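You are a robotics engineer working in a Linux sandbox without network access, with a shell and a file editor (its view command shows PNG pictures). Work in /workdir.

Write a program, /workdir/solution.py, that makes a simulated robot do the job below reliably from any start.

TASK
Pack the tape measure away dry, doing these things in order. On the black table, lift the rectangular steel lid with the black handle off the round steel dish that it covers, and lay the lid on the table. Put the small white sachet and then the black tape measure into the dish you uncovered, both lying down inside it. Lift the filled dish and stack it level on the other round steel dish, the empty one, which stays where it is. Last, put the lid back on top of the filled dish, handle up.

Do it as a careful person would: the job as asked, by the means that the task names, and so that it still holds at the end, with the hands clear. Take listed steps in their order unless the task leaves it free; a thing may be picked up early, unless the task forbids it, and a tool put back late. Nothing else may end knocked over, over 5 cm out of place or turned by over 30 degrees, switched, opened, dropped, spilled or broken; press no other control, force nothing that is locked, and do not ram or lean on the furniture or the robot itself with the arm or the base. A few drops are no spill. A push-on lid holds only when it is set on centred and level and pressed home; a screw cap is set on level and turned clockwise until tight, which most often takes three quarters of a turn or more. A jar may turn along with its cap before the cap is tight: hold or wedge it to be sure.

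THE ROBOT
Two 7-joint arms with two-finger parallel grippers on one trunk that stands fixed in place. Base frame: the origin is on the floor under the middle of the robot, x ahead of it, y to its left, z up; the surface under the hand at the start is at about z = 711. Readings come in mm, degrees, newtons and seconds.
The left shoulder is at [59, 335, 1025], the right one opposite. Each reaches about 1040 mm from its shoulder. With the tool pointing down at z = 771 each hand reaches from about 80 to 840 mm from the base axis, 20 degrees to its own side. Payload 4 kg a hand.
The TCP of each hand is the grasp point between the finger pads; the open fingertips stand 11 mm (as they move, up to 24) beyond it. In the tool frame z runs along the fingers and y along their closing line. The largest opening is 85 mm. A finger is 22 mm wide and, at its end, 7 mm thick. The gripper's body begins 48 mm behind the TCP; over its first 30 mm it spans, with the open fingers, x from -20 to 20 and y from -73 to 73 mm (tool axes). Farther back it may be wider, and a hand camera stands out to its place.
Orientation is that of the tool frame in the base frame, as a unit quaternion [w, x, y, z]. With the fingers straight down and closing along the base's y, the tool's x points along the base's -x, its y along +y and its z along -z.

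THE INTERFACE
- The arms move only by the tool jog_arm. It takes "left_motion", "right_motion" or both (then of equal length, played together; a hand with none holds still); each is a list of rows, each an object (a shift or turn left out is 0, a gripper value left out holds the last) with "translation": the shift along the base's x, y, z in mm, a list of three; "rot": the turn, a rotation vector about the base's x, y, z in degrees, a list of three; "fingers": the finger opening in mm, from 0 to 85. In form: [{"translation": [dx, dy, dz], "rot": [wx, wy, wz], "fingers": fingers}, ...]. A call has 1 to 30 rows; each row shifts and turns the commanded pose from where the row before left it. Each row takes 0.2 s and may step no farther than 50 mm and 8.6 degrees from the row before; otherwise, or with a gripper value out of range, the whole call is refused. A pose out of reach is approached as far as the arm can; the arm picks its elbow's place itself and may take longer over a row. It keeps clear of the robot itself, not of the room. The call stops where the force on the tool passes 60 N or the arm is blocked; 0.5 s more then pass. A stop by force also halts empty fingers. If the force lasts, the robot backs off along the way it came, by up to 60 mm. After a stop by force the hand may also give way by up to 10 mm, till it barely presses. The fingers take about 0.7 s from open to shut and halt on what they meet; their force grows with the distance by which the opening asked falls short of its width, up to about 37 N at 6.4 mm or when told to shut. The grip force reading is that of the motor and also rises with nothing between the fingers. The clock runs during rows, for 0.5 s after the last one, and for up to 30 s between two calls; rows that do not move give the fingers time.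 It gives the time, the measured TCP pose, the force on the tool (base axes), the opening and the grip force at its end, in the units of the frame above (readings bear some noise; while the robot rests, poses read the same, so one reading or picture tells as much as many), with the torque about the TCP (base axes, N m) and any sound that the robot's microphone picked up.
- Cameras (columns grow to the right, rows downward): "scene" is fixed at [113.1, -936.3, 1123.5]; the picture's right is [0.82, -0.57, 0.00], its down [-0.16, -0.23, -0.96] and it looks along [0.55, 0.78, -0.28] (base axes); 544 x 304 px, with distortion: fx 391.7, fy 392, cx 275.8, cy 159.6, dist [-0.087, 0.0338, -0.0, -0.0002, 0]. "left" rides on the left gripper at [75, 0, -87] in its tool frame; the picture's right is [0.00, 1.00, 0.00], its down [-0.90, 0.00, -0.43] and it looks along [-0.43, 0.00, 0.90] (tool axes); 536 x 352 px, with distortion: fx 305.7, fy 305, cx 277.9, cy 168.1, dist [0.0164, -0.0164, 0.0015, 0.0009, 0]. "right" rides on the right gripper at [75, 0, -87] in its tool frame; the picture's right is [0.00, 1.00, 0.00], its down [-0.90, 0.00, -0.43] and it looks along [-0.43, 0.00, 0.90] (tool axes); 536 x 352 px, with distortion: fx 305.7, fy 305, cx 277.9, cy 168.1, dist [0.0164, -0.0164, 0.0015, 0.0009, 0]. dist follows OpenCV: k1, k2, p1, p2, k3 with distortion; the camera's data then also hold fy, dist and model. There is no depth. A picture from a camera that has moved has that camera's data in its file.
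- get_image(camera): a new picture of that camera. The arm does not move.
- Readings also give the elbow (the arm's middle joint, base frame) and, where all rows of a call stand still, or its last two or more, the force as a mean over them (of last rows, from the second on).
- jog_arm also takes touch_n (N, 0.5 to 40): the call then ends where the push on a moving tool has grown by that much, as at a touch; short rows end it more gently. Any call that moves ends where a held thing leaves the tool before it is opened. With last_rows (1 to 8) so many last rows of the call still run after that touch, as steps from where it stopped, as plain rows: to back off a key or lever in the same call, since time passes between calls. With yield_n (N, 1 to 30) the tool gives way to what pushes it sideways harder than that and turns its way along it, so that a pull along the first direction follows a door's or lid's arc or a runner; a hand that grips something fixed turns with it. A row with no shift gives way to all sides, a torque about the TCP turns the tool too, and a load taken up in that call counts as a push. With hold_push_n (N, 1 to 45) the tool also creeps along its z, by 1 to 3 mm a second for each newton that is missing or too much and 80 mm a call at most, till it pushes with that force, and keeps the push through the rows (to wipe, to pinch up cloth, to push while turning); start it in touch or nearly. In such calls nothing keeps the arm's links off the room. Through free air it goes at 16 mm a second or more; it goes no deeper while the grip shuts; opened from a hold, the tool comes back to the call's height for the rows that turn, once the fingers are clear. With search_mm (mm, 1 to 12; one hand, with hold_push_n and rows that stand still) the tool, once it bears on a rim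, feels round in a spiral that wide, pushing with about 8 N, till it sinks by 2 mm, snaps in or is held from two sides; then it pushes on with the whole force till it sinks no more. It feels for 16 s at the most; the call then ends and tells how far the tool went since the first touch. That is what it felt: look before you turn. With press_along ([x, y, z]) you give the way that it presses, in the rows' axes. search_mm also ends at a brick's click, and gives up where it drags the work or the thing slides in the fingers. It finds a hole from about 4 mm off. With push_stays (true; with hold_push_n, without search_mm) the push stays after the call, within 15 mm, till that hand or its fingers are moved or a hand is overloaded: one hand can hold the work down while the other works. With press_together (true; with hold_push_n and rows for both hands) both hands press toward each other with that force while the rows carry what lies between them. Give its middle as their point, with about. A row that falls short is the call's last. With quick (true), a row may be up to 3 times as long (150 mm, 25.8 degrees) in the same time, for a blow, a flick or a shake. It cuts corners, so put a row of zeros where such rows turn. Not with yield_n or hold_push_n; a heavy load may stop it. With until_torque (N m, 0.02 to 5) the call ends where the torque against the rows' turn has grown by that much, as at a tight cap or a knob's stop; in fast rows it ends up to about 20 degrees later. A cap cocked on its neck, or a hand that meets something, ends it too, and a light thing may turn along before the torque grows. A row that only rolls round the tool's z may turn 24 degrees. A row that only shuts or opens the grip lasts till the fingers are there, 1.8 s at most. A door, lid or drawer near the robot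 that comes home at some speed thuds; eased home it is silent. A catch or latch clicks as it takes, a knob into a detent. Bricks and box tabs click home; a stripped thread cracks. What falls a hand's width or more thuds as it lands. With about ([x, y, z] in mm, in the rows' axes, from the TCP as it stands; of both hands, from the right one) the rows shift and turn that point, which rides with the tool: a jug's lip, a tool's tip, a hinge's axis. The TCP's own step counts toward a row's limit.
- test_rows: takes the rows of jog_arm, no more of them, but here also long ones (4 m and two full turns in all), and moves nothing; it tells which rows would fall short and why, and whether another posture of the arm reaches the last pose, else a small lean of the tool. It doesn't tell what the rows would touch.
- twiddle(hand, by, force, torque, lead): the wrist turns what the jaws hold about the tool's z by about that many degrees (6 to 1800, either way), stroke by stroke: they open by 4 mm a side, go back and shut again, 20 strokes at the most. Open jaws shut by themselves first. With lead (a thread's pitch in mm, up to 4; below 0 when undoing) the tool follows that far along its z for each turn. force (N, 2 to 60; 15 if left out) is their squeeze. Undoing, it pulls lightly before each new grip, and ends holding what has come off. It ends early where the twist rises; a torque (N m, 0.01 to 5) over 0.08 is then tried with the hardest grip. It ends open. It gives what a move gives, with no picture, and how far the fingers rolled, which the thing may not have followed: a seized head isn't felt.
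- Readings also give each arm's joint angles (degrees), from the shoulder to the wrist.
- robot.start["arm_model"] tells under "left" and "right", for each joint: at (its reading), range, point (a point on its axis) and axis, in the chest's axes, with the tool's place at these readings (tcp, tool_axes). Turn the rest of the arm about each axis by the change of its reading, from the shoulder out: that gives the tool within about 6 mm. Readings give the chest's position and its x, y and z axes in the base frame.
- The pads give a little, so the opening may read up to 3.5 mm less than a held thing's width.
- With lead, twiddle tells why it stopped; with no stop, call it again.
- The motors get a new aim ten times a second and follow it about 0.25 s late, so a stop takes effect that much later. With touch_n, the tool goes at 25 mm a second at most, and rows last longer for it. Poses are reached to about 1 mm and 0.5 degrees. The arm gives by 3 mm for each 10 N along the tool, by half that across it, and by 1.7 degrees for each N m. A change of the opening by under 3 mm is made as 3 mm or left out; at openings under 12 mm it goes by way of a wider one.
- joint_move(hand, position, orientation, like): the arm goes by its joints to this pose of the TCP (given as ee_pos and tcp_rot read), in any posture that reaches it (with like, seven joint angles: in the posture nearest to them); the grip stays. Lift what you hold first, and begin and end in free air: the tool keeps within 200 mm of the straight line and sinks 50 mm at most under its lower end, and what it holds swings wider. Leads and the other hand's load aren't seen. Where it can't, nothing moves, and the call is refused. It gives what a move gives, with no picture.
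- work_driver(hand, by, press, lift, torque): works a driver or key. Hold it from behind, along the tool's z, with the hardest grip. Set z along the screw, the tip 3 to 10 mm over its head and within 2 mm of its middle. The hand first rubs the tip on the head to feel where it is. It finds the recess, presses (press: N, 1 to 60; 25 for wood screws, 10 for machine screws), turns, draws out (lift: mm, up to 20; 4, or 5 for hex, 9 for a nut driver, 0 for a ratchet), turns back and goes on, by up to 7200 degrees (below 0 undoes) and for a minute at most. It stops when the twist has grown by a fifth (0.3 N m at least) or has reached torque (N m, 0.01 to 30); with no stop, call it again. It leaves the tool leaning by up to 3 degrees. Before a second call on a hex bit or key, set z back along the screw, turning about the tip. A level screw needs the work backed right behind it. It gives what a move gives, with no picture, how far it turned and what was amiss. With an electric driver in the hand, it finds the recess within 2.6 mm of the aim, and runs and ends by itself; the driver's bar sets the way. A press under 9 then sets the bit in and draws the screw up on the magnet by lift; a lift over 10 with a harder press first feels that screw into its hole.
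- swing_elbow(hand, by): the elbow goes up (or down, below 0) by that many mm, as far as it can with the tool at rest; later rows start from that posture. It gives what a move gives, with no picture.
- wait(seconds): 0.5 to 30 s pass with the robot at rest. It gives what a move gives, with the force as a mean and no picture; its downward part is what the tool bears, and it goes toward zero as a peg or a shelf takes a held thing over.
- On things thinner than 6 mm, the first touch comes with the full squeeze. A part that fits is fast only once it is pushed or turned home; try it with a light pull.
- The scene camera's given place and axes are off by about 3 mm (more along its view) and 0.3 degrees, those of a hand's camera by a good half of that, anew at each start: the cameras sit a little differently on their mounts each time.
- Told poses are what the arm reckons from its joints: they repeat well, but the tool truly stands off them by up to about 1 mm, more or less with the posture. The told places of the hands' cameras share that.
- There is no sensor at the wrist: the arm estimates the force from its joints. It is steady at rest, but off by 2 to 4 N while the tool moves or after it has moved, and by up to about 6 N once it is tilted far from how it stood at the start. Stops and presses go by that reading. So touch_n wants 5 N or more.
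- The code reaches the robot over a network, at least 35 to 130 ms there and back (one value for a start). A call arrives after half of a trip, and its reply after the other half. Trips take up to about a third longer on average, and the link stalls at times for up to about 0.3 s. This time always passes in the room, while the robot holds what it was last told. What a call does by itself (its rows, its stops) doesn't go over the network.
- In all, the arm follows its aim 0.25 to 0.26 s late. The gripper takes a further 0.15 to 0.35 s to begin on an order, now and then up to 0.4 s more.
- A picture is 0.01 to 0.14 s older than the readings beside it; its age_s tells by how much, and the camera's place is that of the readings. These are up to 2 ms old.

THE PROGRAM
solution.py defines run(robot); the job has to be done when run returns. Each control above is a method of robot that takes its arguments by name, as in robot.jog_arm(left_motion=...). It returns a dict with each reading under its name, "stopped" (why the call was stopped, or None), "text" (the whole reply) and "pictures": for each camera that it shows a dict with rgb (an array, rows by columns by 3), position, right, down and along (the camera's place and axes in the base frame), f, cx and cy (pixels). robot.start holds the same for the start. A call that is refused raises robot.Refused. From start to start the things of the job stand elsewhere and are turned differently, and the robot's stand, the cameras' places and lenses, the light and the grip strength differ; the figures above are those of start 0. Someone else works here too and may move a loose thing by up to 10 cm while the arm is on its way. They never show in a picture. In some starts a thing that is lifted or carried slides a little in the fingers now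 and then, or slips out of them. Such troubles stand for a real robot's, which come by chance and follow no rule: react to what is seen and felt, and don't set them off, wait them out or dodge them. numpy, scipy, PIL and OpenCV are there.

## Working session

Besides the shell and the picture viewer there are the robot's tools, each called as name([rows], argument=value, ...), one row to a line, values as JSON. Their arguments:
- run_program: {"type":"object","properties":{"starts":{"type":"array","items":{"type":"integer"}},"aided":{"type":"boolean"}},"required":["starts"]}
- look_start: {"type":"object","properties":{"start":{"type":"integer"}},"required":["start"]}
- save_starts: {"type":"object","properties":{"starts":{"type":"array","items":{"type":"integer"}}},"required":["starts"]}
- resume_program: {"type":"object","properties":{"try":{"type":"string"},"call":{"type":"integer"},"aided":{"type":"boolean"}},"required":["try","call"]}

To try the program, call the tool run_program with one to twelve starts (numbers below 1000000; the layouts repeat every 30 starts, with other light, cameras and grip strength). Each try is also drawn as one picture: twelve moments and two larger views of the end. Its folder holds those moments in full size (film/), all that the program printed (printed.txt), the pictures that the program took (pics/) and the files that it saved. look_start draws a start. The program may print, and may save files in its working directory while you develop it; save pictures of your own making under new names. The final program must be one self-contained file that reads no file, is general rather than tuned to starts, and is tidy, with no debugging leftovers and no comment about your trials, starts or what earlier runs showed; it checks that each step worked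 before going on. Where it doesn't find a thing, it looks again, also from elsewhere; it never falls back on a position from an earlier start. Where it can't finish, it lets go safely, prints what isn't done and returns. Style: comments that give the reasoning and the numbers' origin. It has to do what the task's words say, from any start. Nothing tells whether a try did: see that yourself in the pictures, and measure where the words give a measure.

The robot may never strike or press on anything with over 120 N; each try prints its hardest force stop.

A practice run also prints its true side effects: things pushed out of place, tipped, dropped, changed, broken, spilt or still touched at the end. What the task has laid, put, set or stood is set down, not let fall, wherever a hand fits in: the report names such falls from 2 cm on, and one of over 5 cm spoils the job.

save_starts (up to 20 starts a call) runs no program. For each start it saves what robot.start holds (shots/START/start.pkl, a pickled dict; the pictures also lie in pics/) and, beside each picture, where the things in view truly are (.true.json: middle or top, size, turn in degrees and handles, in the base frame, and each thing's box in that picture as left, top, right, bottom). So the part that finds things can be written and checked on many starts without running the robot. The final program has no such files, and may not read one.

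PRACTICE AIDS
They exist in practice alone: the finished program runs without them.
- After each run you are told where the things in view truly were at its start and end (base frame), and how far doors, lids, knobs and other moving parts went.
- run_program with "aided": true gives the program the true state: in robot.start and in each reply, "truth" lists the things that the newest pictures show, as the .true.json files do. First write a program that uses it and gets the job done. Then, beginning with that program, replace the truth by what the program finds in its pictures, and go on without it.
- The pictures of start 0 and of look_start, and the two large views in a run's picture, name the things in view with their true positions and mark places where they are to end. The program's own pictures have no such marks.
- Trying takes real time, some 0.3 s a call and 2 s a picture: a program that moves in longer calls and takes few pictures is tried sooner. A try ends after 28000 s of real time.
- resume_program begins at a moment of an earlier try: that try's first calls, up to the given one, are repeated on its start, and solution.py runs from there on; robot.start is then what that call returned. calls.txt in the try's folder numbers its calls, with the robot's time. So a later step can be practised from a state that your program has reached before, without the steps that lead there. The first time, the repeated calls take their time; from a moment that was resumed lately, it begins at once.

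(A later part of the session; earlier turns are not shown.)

View /workdir/dev/v.png

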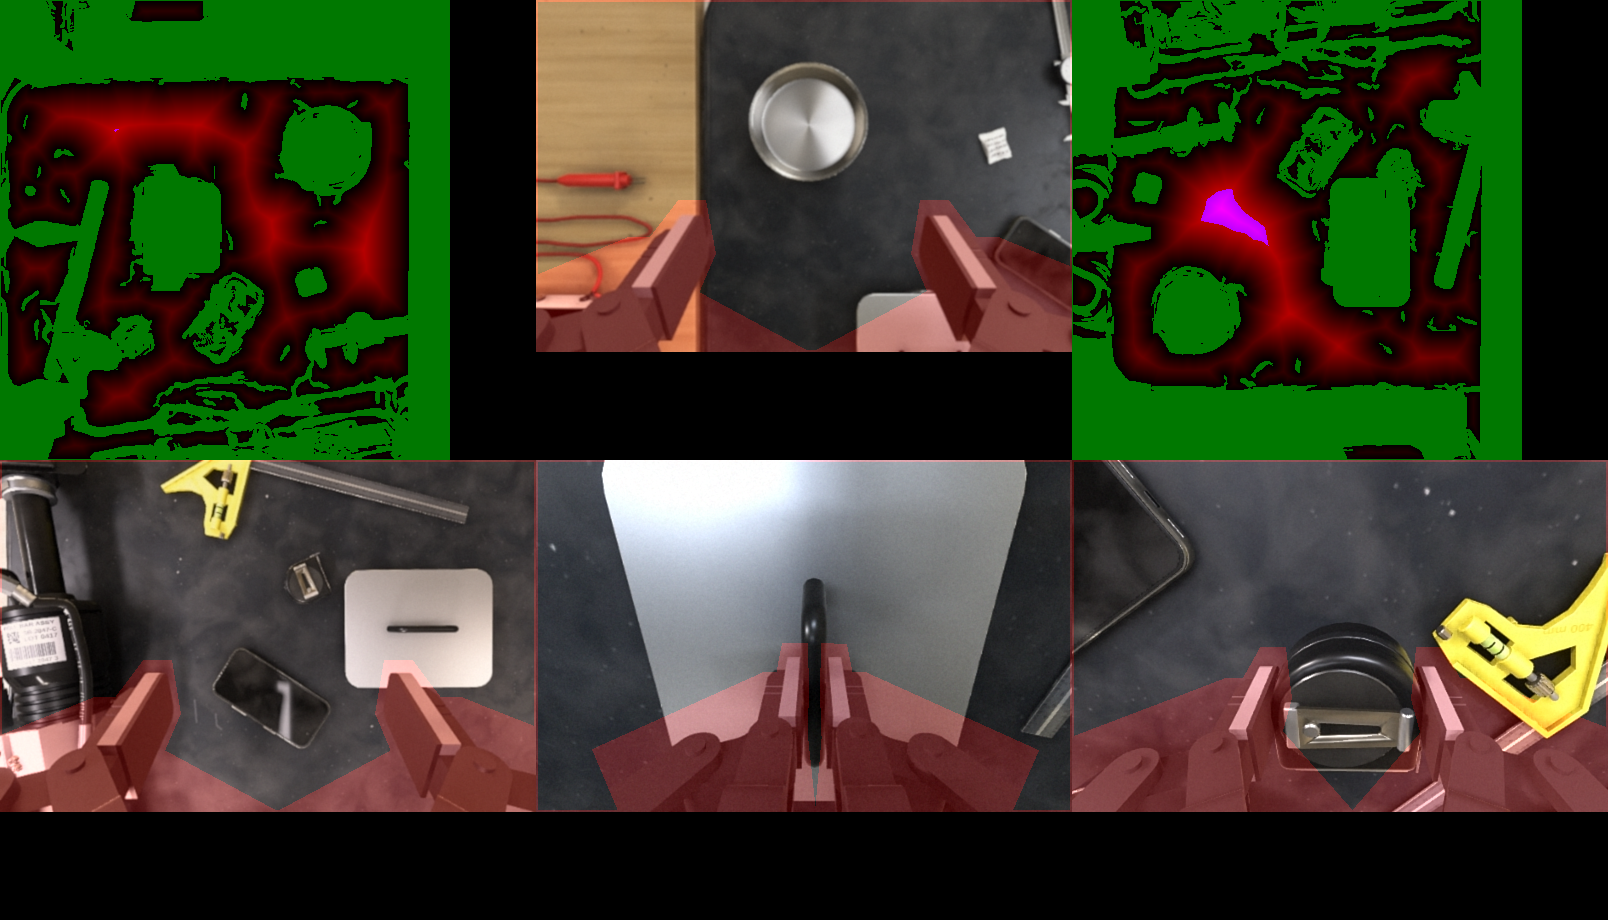

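```bash
cd /workdir && wc -l src/*.py && cat src/10_head.py src/20_vision.py
```

```text
   89 src/10_head.py
  250 src/20_vision.py
  225 src/30_arm.py
  231 src/40_plan.py
  795 total
"""Pack the tape measure away dry.

The lid goes from its dish to a free patch of the table, the sachet and the tape measure go into
the dish, the dish is nested in the spare one, and the lid goes back on top. Things are found by
fitting their outlines to the hand cameras' pictures; each is looked at again just before it is
gripped and after it is let go, and a step that did not come off is done again.

Units: mm, degrees, N; base frame. A tool pose is [x, y, z, heading, pitch, roll]. With all three
angles 0 the fingers point down and the camera stands out toward +x. The heading turns that about
the vertical, the pitch swings the fingertips toward the camera's side, and the roll swings them
along their closing line.
"""
from dataclasses import dataclass, field, replace

import cv2
import numpy as np
from scipy.spatial.transform import Rotation

# Sizes of the things, measured in the hand cameras' pictures and by touch.
TABLE = 711.0                   # the table's top
LID_SIZE = (182.0, 147.0)       # the handle runs along the long side
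LID_PLATE = 10.0                # top of the plate over the lid's foot
LID_BAR = 34.0                  # axis of the handle's bar over the lid's foot
BAR_WIDTH = 8.0
BAR_HALF = 37.0                 # from the lid's middle to the handle's posts
RIM_R, RIM_Z = 75.0, 42.0       # outer radius and height of a dish's rim
FLOOR_R, FLOOR_Z = 62.5, 14.0   # a dish stands on a foot, so its floor is raised
WALL_LEAN = 22.0                # flare of the wall between floor and rim
SACHET_SIZE = (32.0, 40.0, 4.0)
TAPE_SIZE = (56.0, 54.0, 33.0)  # along the belt clip, across it, height with the clip
TAPE_CASE = 27.0                # height of the case without the clip

UP = np.array([0.0, 0.0, 1.0])


class Trouble(Exception):
    """A step did not go as planned; it may be tried again after a new look."""


def wrap(angle, period=360.0):
    return (angle + period / 2) % period - period / 2


def heading_vector(angle):
    a = np.radians(angle)
    return np.stack([np.cos(a), np.sin(a), np.zeros_like(a)], -1)


def spin(points, angle):
    """Points turned about the z axis; `angle` broadcasts against their leading axes."""
    points = np.asarray(points, float)
    c, s = np.cos(np.radians(angle)), np.sin(np.radians(angle))
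    x, y, z = points[..., 0], points[..., 1], points[..., 2]
    return np.stack(np.broadcast_arrays(c * x - s * y, s * x + c * y, z), -1)


def grid(*axes):
    """All combinations of the given values, one to a row."""
    return np.stack(np.meshgrid(*axes, indexing="ij"), -1).reshape(-1, len(axes)).astype(float)


@dataclass
class Thing:
    """Where a thing is: the middle of its foot, its turn, and its lean as a rotation vector."""
    kind: str
    at: np.ndarray
    yaw: float = 0.0
    lean: np.ndarray = field(default_factory=lambda: np.zeros(2))
    score: float = 0.0

    @property
    def axes(self):
        return (Rotation.from_rotvec([*self.lean, 0], degrees=True)
                * Rotation.from_euler("z", self.yaw, degrees=True)).as_matrix()

    @property
    def tilt(self):
        return float(np.hypot(*self.lean))

    def to_base(self, points):
        return np.asarray(points, float) @ self.axes.T + self.at

    def to_local(self, points):
        return (np.asarray(points, float) - self.at) @ self.axes

    def apart(self, other):
        return float(np.hypot(*(self.at - other.at)[:2]))


# ---------------------------------------------------------------------------------------------
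# Seeing
# ---------------------------------------------------------------------------------------------

def fingertip(opening):
    """How far the fingertips stand beyond the TCP. They swing on an arc: 11 mm open, 24 shut."""
    swing = np.arcsin(opening / 114.3 - 0.087)
    return 11.0 + 53.8 * (np.cos(swing) - np.cos(np.radians(41.0)))


def edge_fields(gray, blur):
    """Four channels: the direction of the brightness gradient, and that direction with its angle
    doubled, which is the same for both sides of a thin line. Their length is near 1 on any clear
    edge and near 0 on the table's mottle, so the light and the contrast hardly matter."""
    level = cv2.GaussianBlur(np.log(gray + 20.0), (0, 0), blur)
    gx, gy = (cv2.Sobel(level, cv2.CV_32F, *d, scale=1 / 8) for d in ((1, 0), (0, 1)))
    size = np.sqrt(gx * gx + gy * gy + 0.03 ** 2)
    gx, gy = gx / size, gy / size
    return np.dstack([gx, gy, cv2.GaussianBlur(np.dstack([gx * gx - gy * gy, 2 * gx * gy]), (0, 0), 1.0)])


def sample(image, pixels):
    """Bilinear look-up at an array of (column, row) with two leading axes; 0 outside."""
    pixels = np.clip(pixels, -1e4, 1e4).astype(np.float32)
    return cv2.remap(image, pixels[..., 0], pixels[..., 1], cv2.INTER_LINEAR)


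class View:
    """A hand camera's picture, with the hand's own fingers masked out."""

    def __init__(self, picture, tcp, axes, opening):
        self.picture = picture
        self.position = np.asarray(picture["position"], float)
        self.frame = np.array([picture["right"], picture["down"], picture["along"]], float)
        self.rgb = np.asarray(picture["rgb"], np.float32)
        self.gray = self.rgb.mean(2)
        self.clear = np.zeros(self.gray.shape, np.float32)
        self.clear[2:-2, 2:-2] = 1
        half, tip = opening / 2, fingertip(opening)
        pad = grid([-13, 13], [half - 1.5, half + 9], [tip + 2, tip - 42])
        link = np.vstack([grid([-15, 16], [half - 1, half + 13], [tip - 24]),
                          grid([-15, 21], [half - 1, half + 22], [tip - 44]),
                          grid([-15, 21], [half - 1, half + 45], [tip - 62])])
        knuckle = np.vstack([grid([-18, 21], [half - 1, half + 12], [tip - 40]),
                             grid([-18, 21], [0, 20], [-52])])
        for part in (pad, link, knuckle):
            for side in (1, -1):
                corners = self.project((part * [1, side, 1]) @ axes.T + tcp)
                cv2.fillConvexPoly(self.clear, cv2.convexHull(corners.astype(np.int32)), 0)
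        self.edges = edge_fields(self.gray, 0.9) * self.clear[..., None]

    def project(self, points):
        """Pixels of points of the base frame, with the lens's distortion; far off if behind it."""
        p, c = (points - self.position) @ self.frame.T, self.picture
        depth = np.maximum(p[..., 2], 1.0)
        x, y = np.clip(p[..., 0] / depth, -1.5, 1.5), np.clip(p[..., 1] / depth, -1.5, 1.5)
        k1, k2, p1, p2, k3 = c.get("dist", np.zeros(5))
        r2 = x * x + y * y
        bend = np.maximum(1 + r2 * (k1 + r2 * (k2 + r2 * k3)), 0.75)
        u = x * bend + 2 * p1 * x * y + p2 * (r2 + 2 * x * x)
        v = y * bend + p1 * (r2 + 2 * y * y) + 2 * p2 * x * y
        return np.stack([c["f"] * u + c["cx"], c.get("fy", c["f"]) * v + c["cy"]], -1)

    def flat(self, image, chart, z):
        """The image as it would lie on the level plane at height z, and where that is seen."""
        pixels = self.project(chart.points(z))
        shrink = chart.cell * self.picture["f"] / max(self.position[2] - z, 1.0)
        if shrink > 1.3:
            image = cv2.GaussianBlur(image, (0, 0), 0.35 * shrink)
        seen = (sample(self.clear, pixels) > 0.99).astype(np.uint8)
        return sample(image, pixels), cv2.erode(seen, np.ones((5, 5), np.uint8)).astype(np.float32)


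@dataclass
class Chart:
    """A raster over the table: columns run along x, rows along y."""
    low: np.ndarray
    high: np.ndarray
    cell: float

    def points(self, z):
        x, y = np.meshgrid(*(np.arange(self.low[i], self.high[i], self.cell) for i in (0, 1)))
        return np.stack([x, y, np.full_like(x, z)], -1)

    def cells(self, points):
        return (points[..., :2] - self.low) / self.cell


WORK_AREA = (np.array([230.0, -400.0]), np.array([1130.0, 520.0]))     # what the survey shows


def stroke(path, z, spacing, weight, sign):
    """Edge points along a path that runs anticlockwise round a shape: rows of x, y, z, the outward
    normal, and the weights for an edge that is brighter inside (`sign` 1, darker -1) or any (0)."""
    path = np.asarray(path, float)
    along = np.concatenate([[0], np.cumsum(np.linalg.norm(np.diff(path, axis=0), axis=1))])
    count = max(int(along[-1] / spacing), 1)
    at = (np.arange(count) + 0.5) * along[-1] / count
    before, after = (np.stack([np.interp(at + d, along, path[:, i]) for i in (0, 1)], -1)
                     for d in (-0.5, 0.5))
    tangent = (after - before) / np.linalg.norm(after - before, axis=1, keepdims=True)
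    weights = np.array([sign, 1 - abs(sign)]) * weight / count
    return np.column_stack([(before + after) / 2, np.full(count, z), tangent[:, 1], -tangent[:, 0],
                            np.tile(weights, (count, 1))])


def arc(radius, start=0.0, end=360.0, centre=(0.0, 0.0)):
    return centre + radius * heading_vector(np.linspace(start, end, 73))[:, :2]


def rounded_box(length, width, radius, centre=(0.0, 0.0)):
    inner = np.array([length, width]) / 2 - radius
    path = np.vstack([arc(radius, 90 * i, 90 * i + 90, inner * corner + centre)
                      for i, corner in enumerate(([1, 1], [-1, 1], [-1, -1], [1, -1]))])
    return np.vstack([path, path[:1]])


@dataclass
class Shape:
    """A thing's edges, the turn after which they repeat, the step in which to try turns, and the
    score that a true find reaches (1 is a clear edge at every point)."""
    edges: np.ndarray
    period: float
    yaw_step: float
    enough: float


SHAPES = {
    # The bright plate and the dark bar over it.
    "lid": Shape(np.vstack([stroke(rounded_box(*LID_SIZE, 19), LID_PLATE, 5, 0.8, 1),
                            stroke([[-33, -4], [33, -4]], LID_BAR, 5, 0.1, -1),
                            stroke([[33, 4], [-33, 4]], LID_BAR, 5, 0.1, -1)]), 180, 3, 0.5),
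    # The rim and the crease round the floor; both mirror the room, so their contrast varies.
    "dish": Shape(np.vstack([stroke(arc(RIM_R - 0.7), RIM_Z, 5, 0.45, 0),
                             stroke(arc(RIM_R), RIM_Z, 5, 0.2, 1),
                             stroke(arc(FLOOR_R), FLOOR_Z, 5, 0.35, 0)]), 360, 360, 0.35),
    "sachet": Shape(stroke(rounded_box(31, 38.5, 1), 2, 2, 1.0, 1), 180, 7.5, 0.6),
    # The bright belt clip, its dark slot, and the faint outline of the black case.
    "tape": Shape(np.vstack([stroke(rounded_box(43, 17.5, 1, (0, -2)), 32, 2, 0.5, 1),
                             stroke([[-10, -4.8], [11, -4.8]], 30, 2, 0.075, -1),
                             stroke([[11, 0.8], [-10, 0.8]], 30, 2, 0.075, -1),
                             stroke(np.vstack([[[27, -22]], arc(27, 0, 180, (0, -2)), [[-27, -24]]]),
                                    23, 3, 0.25, 0),
                             stroke([[-23, -27], [23, -27]], 26, 3, 0.1, 0)]), 360, 7.5, 0.35),
}


def edge_weights(normal, edges):
    """What to multiply the four edge channels by, for edges with these unit normals in a raster."""
    nx, ny = normal[..., 0], normal[..., 1]
    signed, either = edges[:, 5], edges[:, 6]
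    return np.stack([-signed * nx, -signed * ny,
                     either * (nx * nx - ny * ny), either * 2 * nx * ny], -1)


def search(kind, views, z, low, high, count):
    """The best few places and turns for a level thing with its foot at z, within a box.
    The views are laid over one another at the height of each edge, so that look-alikes at other
    heights smear out, and the shape is then slid over the result."""
    shape = SHAPES[kind]
    reach = np.linalg.norm(shape.edges[:, :2], axis=1).max() + 4
    chart = Chart(low - reach, high + reach, 2.0 if reach > 60 else 1.25)
    heights = np.round(shape.edges[:, 2] / 8)
    layers = []
    for height in np.unique(heights):
        edges, total, seen = shape.edges[heights == height], 0, 0
        for view in views:
            gray, clear = view.flat(view.gray, chart, z + edges[:, 2].mean())
            total, seen = total + edge_fields(gray, 1.0) * clear[..., None], seen + clear
        layers.append((edges, total / np.maximum(seen, 1)[..., None]))
    rim = int(reach / chart.cell)
    rows, columns = np.array(seen.shape) - 2 * rim
    best, turn = np.full((rows, columns), -1, np.float32), np.zeros((rows, columns))
    for yaw in np.arange(0, shape.period, shape.yaw_step):
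        score = np.zeros((rows, columns), np.float32)
        for edges, fields in layers:
            offsets = rim + np.round(spin(edges[:, :3], yaw)[:, :2] / chart.cell).astype(int)
            weights = edge_weights(spin(edges[:, [3, 4, 4]], yaw), edges)
            for channel in np.flatnonzero(np.abs(weights).sum(0)):
                kernel = np.zeros((2 * rim + 1, 2 * rim + 1), np.float32)
                np.add.at(kernel, (offsets[:, 1], offsets[:, 0]), weights[:, channel])
                score += cv2.matchTemplate(fields[..., channel], kernel, cv2.TM_CCORR)
        turn[score > best] = yaw
        best = np.maximum(best, score)
    found, places = [], chart.points(z)[rim:, rim:]
    for _ in range(count):
        row, column = np.unravel_index(np.argmax(best), best.shape)
        found.append(Thing(kind, places[row, column].copy(), turn[row, column]))
        cv2.circle(best, (int(column), int(row)), int(12 / chart.cell), -1, -1)
    return found


def match(kind, views, states, least_seen=0.5):
    """How well the shape fits the views in each state (x, y, z, yaw, lean about x, about y).
    What is hidden does not count against it, as long as the share `least_seen` is in view."""
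    edges = SHAPES[kind].edges
    axes = (Rotation.from_rotvec(np.pad(states[:, 4:], ((0, 0), (0, 1))), degrees=True)
            * Rotation.from_euler("z", states[:, 3:4], degrees=True)).as_matrix()
    points = edges[:, :3] @ np.swapaxes(axes, 1, 2) + states[:, None, :3]
    onward = (edges[:, [4, 3, 3]] * [-1, 1, 0]) @ np.swapaxes(axes, 1, 2)
    total, seen = 0, 0
    for view in views:
        pixels = view.project(points)
        tangent = view.project(points + onward) - pixels
        tangent /= np.linalg.norm(tangent, axis=-1, keepdims=True) + 1e-9
        # Seen from above, with rows running downward, the outside lies to this side.
        normal = np.stack([-tangent[..., 1], tangent[..., 0]], -1)
        total = total + (sample(view.edges, pixels) * edge_weights(normal, edges)).sum((1, 2))
        seen = seen + sample(view.clear, pixels) @ np.abs(edges[:, 5:]).sum(1)
    return total / np.maximum(seen, least_seen)


def refine(thing, views, spread=(2, 2, 0, 3, 0, 0), least_seen=0.5):
    """The best fit near a guess, by random trials in a shrinking cloud of the given spread.
    A slight pull toward the guess holds still what the pictures leave open."""
    rng = np.random.default_rng(0)
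    spread = np.array(spread, float) * [1, 1, 1, thing.kind != "dish", 1, 1]
    guess = np.array([*thing.at, thing.yaw, *thing.lean])
    pool = np.vstack([guess, guess + spread * rng.standard_normal((1500 if spread[4] else 200, 6))])
    for shrink in (0.5, 0.35, 0.25, 0.18, 0.12, 0.08, 0.05, 0.0):
        score = match(thing.kind, views, pool, least_seen)
        pull = 0.002 * (((pool - guess) / np.maximum(spread, 1e-6)) ** 2).sum(1)
        order = np.argsort(pull - score)[:12]
        state, best = pool[order[0]], score[order[0]]
        kin = pool[rng.choice(order, (3, 150))]
        pool = np.vstack([pool[order], kin[0] + 0.6 * (kin[1] - kin[2])
                          + 0.5 * shrink * spread * rng.standard_normal((150, 6))])
    return Thing(thing.kind, state[:3], state[3], state[4:], float(best))


def free_table(views):
    """A chart, and for each of its cells the distance to the nearest thing or table edge.
    Bare table is dark, colourless and without sharp edges in the views that show it."""
    chart = Chart(*WORK_AREA, 2.0)
    flats = [view.flat(view.rgb, chart, TABLE) for view in views]
    dark = np.median(np.concatenate([np.percentile(rgb.mean(2)[clear > 0], [35])
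                                     for rgb, clear in flats]))
    votes, seen = 0, 0
    for rgb, clear in flats:
        gray = rgb.mean(2)
        sharp = np.linalg.norm(edge_fields(gray, 1.2)[..., 2:], axis=2) > 0.4
        coloured = np.ptp(cv2.GaussianBlur(rgb, (0, 0), 1.5), axis=2) > 0.3 * gray + 10
        votes, seen = votes + (sharp | coloured | (gray > 2.4 * dark)) * clear, seen + clear
    taken = ((votes > 0.4 * seen) | (seen == 0)).astype(np.uint8)
    _, labels, stats, _ = cv2.connectedComponentsWithStats(taken)
    speck = stats[:, 2:4].max(1) * chart.cell < 22     # dust and chips; the sachet is 32 mm
    free = np.pad(((taken == 0) | speck[labels])[1:-1, 1:-1], 1).astype(np.uint8)
    return chart, cv2.distanceTransform(free, cv2.DIST_L2, 5) * chart.cell
```

```bash
cd /workdir && cat src/30_arm.py
```

```text
# ---------------------------------------------------------------------------------------------
# The arms
# ---------------------------------------------------------------------------------------------

TOOL_DOWN = np.diag([1.0, -1.0, -1.0])
CAMERA_AT = np.array([75.0, 0.0, -87.0])        # in the tool frame, as the robot's data give it
CAMERA_ALONG = np.array([-0.43, 0.0, 0.903])
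CAMERA_DOWN = np.array([-0.903, 0.0, -0.43])
OPEN = 85.0
CLEAR_Z = TABLE + 140       # an empty hand's TCP passes over all things of the job (up to 105 high)
SWING_Z = TABLE + 215       # a joint move may sink 50 mm and still clears the clutter (133 high)


def tool_axes(pose):
    """Rotation matrices of one or many tool poses."""
    angles = np.asarray(pose, float)[..., 3:6] * [1, -1, 1]
    flat = Rotation.from_euler("ZYX", angles.reshape(-1, 3), degrees=True).as_matrix()
    return (flat @ TOOL_DOWN).reshape(*angles.shape[:-1], 3, 3)


def shifted(pose, by):
    pose = np.array(pose, float)
    pose[..., :3] += by
    return pose


def backed(pose, distance):
    """The pose drawn back along the fingers."""
    return shifted(pose, -distance * tool_axes(pose)[..., 2])


class Hand:
    """One arm. Postures are reckoned with the elbow straight up, which every transit restores."""

    def __init__(self, body, name):
        self.body, self.name = body, name
        self.side = 1 if name == "left" else -1
        start = body.robot.start
        model = start["arm_model"][name]
        joints = np.array(model["point"])
        self.shoulder = np.array([*joints[0, :2], joints[1, 2]]) + start["chest position"]
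        self.upper = np.linalg.norm(joints[3] - joints[1])
        self.fore = np.linalg.norm(joints[5] - joints[3])
        self.length = np.linalg.norm(model["tcp"] - joints[5])
        self.rest = np.array([420.0, self.side * 400.0, 1010.0, -self.side * 70.0, 0.0, 0.0])

    def read(self, key):
        return self.body.reading[f"{self.name}_{key}"]

    @property
    def opening(self):
        return self.read("width")

    @property
    def pose(self):
        """The measured pose. Of the headings a full turn apart, it is the one that joint 7 tells."""
        w, x, y, z = self.read("tcp_rot")
        axes = Rotation.from_quat([x, y, z, w]).as_matrix()
        heading, pitch, roll = Rotation.from_matrix(axes @ TOOL_DOWN).as_euler("ZYX", degrees=True)
        at = np.array(self.read("ee_pos"))
        wound = self.bearing(at) - self.side * self.read("joint angles")[6]
        return np.array([*at, wound + wrap(heading - wound), -pitch, roll])

    def bearing(self, points):
        d = np.asarray(points)[..., :2] - self.shoulder[:2]
        return np.degrees(np.arctan2(d[..., 1], d[..., 0]))

    def unwound(self, poses):
        """The same poses with their headings within half a turn of the arm's direction."""
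        poses = np.array(poses, float)
        bearing = self.bearing(poses)
        poses[..., 3] = bearing + wrap(poses[..., 3] - bearing)
        return poses

    def posture(self, poses):
        """Joint angles for these poses, and how far the wrist then is from the shoulder."""
        poses = np.asarray(poses, float)
        axes = tool_axes(poses)
        wrist = poses[..., :3] - self.length * axes[..., 2] - self.shoulder
        span = np.linalg.norm(wrist, axis=-1)
        a, b = self.upper, self.fore
        c = np.clip(span, a - b + 1, a + b - 0.01)
        turn = np.arctan2(wrist[..., 1], wrist[..., 0])
        elbow = np.pi - np.arccos((a * a + b * b - c * c) / (2 * a * b))
        lift = np.arccos(wrist[..., 2] / span) - np.arccos((a * a + c * c - b * b) / (2 * a * c))
        forearm = Rotation.from_euler("ZY", np.stack([turn, lift + elbow], -1).reshape(-1, 2))
        m = np.swapaxes(forearm.as_matrix().reshape(axes.shape), -1, -2) @ axes
        joints = [-self.side * turn, lift, np.zeros_like(turn), elbow,
                  self.side * np.arctan2(m[..., 1, 2], m[..., 0, 2]),
                  np.arccos(np.clip(m[..., 2, 2], -1, 1)),
                  self.side * np.arctan2(-m[..., 2, 1], m[..., 2, 0])]
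        return np.degrees(np.stack(joints, -1)), span

    def strain(self, poses):
        """0 for an easy pose, growing toward the joints' ends and the wrist's singular place
        (joint 6 at 0), infinite beyond. The margins leave room for the arm's own elbow drift."""
        q, span = self.posture(poses)
        full = self.upper + self.fore
        total = 0.0
        for value, easy, end in ((span, full - 30, full - 4), (q[..., 3], 128, 141),
                                 (q[..., 5], 35, 12), (q[..., 5], 100, 113),
                                 (np.abs(q[..., 4]), 65, 110), (np.abs(q[..., 6]), 105, 160)):
            part = np.maximum((value - easy) / (end - easy), 0)
            total = total + np.where(part > 1, np.inf, part ** 2)
        return total

    def path_strain(self, start, ends):
        """The worst strain on the straight ways from one pose to each of the others."""
        share = np.linspace(0, 1, 7)[:, None, None]
        return self.strain(start + share * (np.atleast_2d(ends) - start)).max(0)

    def rows(self, poses, step, turn):
        """jog_arm rows from the present pose through these, of at most `step` mm, `turn` degrees."""
        rows, here = [], self.pose
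        for goal in poses:
            change = np.asarray(goal, float) - here
            count = max(np.linalg.norm(change[:3]) / step, np.abs(change[3:]).sum() / turn, 1)
            way = here + np.linspace(0, 1, int(np.ceil(count)) + 1)[:, None] * change
            axes = tool_axes(way)
            turns = Rotation.from_matrix(axes[1:] @ np.swapaxes(axes[:-1], 1, 2))
            rows += [{"translation": t.tolist(), "rot": r.tolist()}
                     for t, r in zip(np.diff(way[:, :3], axis=0), turns.as_rotvec(degrees=True))]
            here = way[-1]
        return rows

    def jog(self, rows, **options):
        """Play the rows; returns why the robot stopped early, or None."""
        for i in range(0, len(rows), 30):
            stopped = self.body.call("jog_arm", **{f"{self.name}_motion": rows[i:i + 30]}, **options)
            if stopped:
                return stopped
        return None

    def off(self, pose):
        """Distance and angle between the hand and a pose."""
        here = self.pose
        turn = Rotation.from_matrix(tool_axes(pose) @ tool_axes(here).T)
        return np.linalg.norm(here[:3] - pose[:3]), np.degrees(turn.magnitude())

    def move(self, *poses, step=40.0, turn=8.0, opening=None, **options):
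        """Go through the poses in straight lines; not arriving is a Trouble."""
        rows = self.rows(poses, step, turn)
        if opening is not None:
            rows[0]["fingers"] = float(opening)
        stopped = self.jog(rows, **options)
        distance, angle = self.off(poses[-1])
        if stopped or distance > 5 or angle > 3:
            raise Trouble(f"the {self.name} hand did not arrive: {stopped or 'out of reach'}")

    def trim(self, pose):
        """Take out the millimetre or two by which a longer move misses."""
        distance, angle = self.off(pose)
        if distance > 0.9 or angle > 0.6:
            self.move(pose)

    def feel(self, pose, force=6.0, step=2.5):
        """Creep toward the pose until the hand or its load touches something; True if it did.
        The force reading is off by up to 4 N while moving, so `force` has to lie above that."""
        return self.jog(self.rows([pose], step, 2.0), touch_n=force) is not None

    def grip(self, opening):
        self.jog([{"fingers": float(opening)}])

    def follows(self, *poses):
        """Whether the robot's own solver gets through these poses from its present posture."""
        rows = self.rows(poses, 150.0, 25.0)[:30]
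        reply = self.body.robot.test_rows(**{f"{self.name}_motion": rows})
        return "fall short" not in reply["text"]

    def raised(self, pose, height):
        """The pose lifted to at least that height, and drawn in as far as the reach then needs."""
        pose = shifted(pose, max(height - pose[2], 0) * UP)
        inward = -heading_vector(self.bearing(pose))
        while self.posture(pose)[1] > self.upper + self.fore - 8:
            pose = shifted(pose, 8 * inward)
        return pose

    def swing_to(self, pose):
        """A joint move to the pose that ends with the elbow up."""
        x, y, z, w = Rotation.from_matrix(tool_axes(pose)).as_quat().tolist()
        stopped = self.body.call("joint_move", hand=self.name, position=pose[:3].tolist(),
                                 orientation=[w, x, y, z], like=self.posture(pose)[0].tolist())
        if stopped:
            raise Trouble(f"the {self.name} arm was stopped: {stopped}")

    def travel(self, pose, opening=OPEN):
        """Bring the empty hand to a pose, passing over everything on the table."""
        pose, here = self.unwound(pose), self.pose
        drift = np.abs(self.posture(here)[0] - self.read("joint angles"))[[2, 4, 6]].max()
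        way = [self.raised(here, CLEAR_Z), self.raised(pose, CLEAR_Z), pose]
        if (drift < 25 and np.abs(pose - here)[3] < 60
                and np.isfinite(self.path_strain(way[0], way[1])[0]) and self.follows(*way)):
            self.move(*way[:1])
            self.move(*way[1:], opening=opening)
            return
        if here[2] < SWING_Z - 5:
            self.jog(self.rows([way[0], self.raised(here, SWING_Z)], 40.0, 8.0))
            if self.pose[2] < CLEAR_Z:
                raise Trouble(f"the {self.name} hand cannot rise")
        self.swing_to(self.raised(pose, SWING_Z))
        self.move(*way[1:], opening=opening)

    def park(self):
        if self.off(self.rest)[0] > 20:
            self.travel(self.rest)


class Body:
    """The robot with its latest readings."""

    def __init__(self, robot):
        self.robot, self.reading = robot, robot.start
        self.hands = [Hand(self, "left"), Hand(self, "right")]

    def other(self, hand):
        return self.hands[hand is self.hands[0]]

    def call(self, control, **arguments):
        try:
            self.reading = getattr(self.robot, control)(**arguments)
        except self.robot.Refused as refusal:
            raise Trouble(f"{control} was refused: {refusal}") from None
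        return self.reading["stopped"]
```

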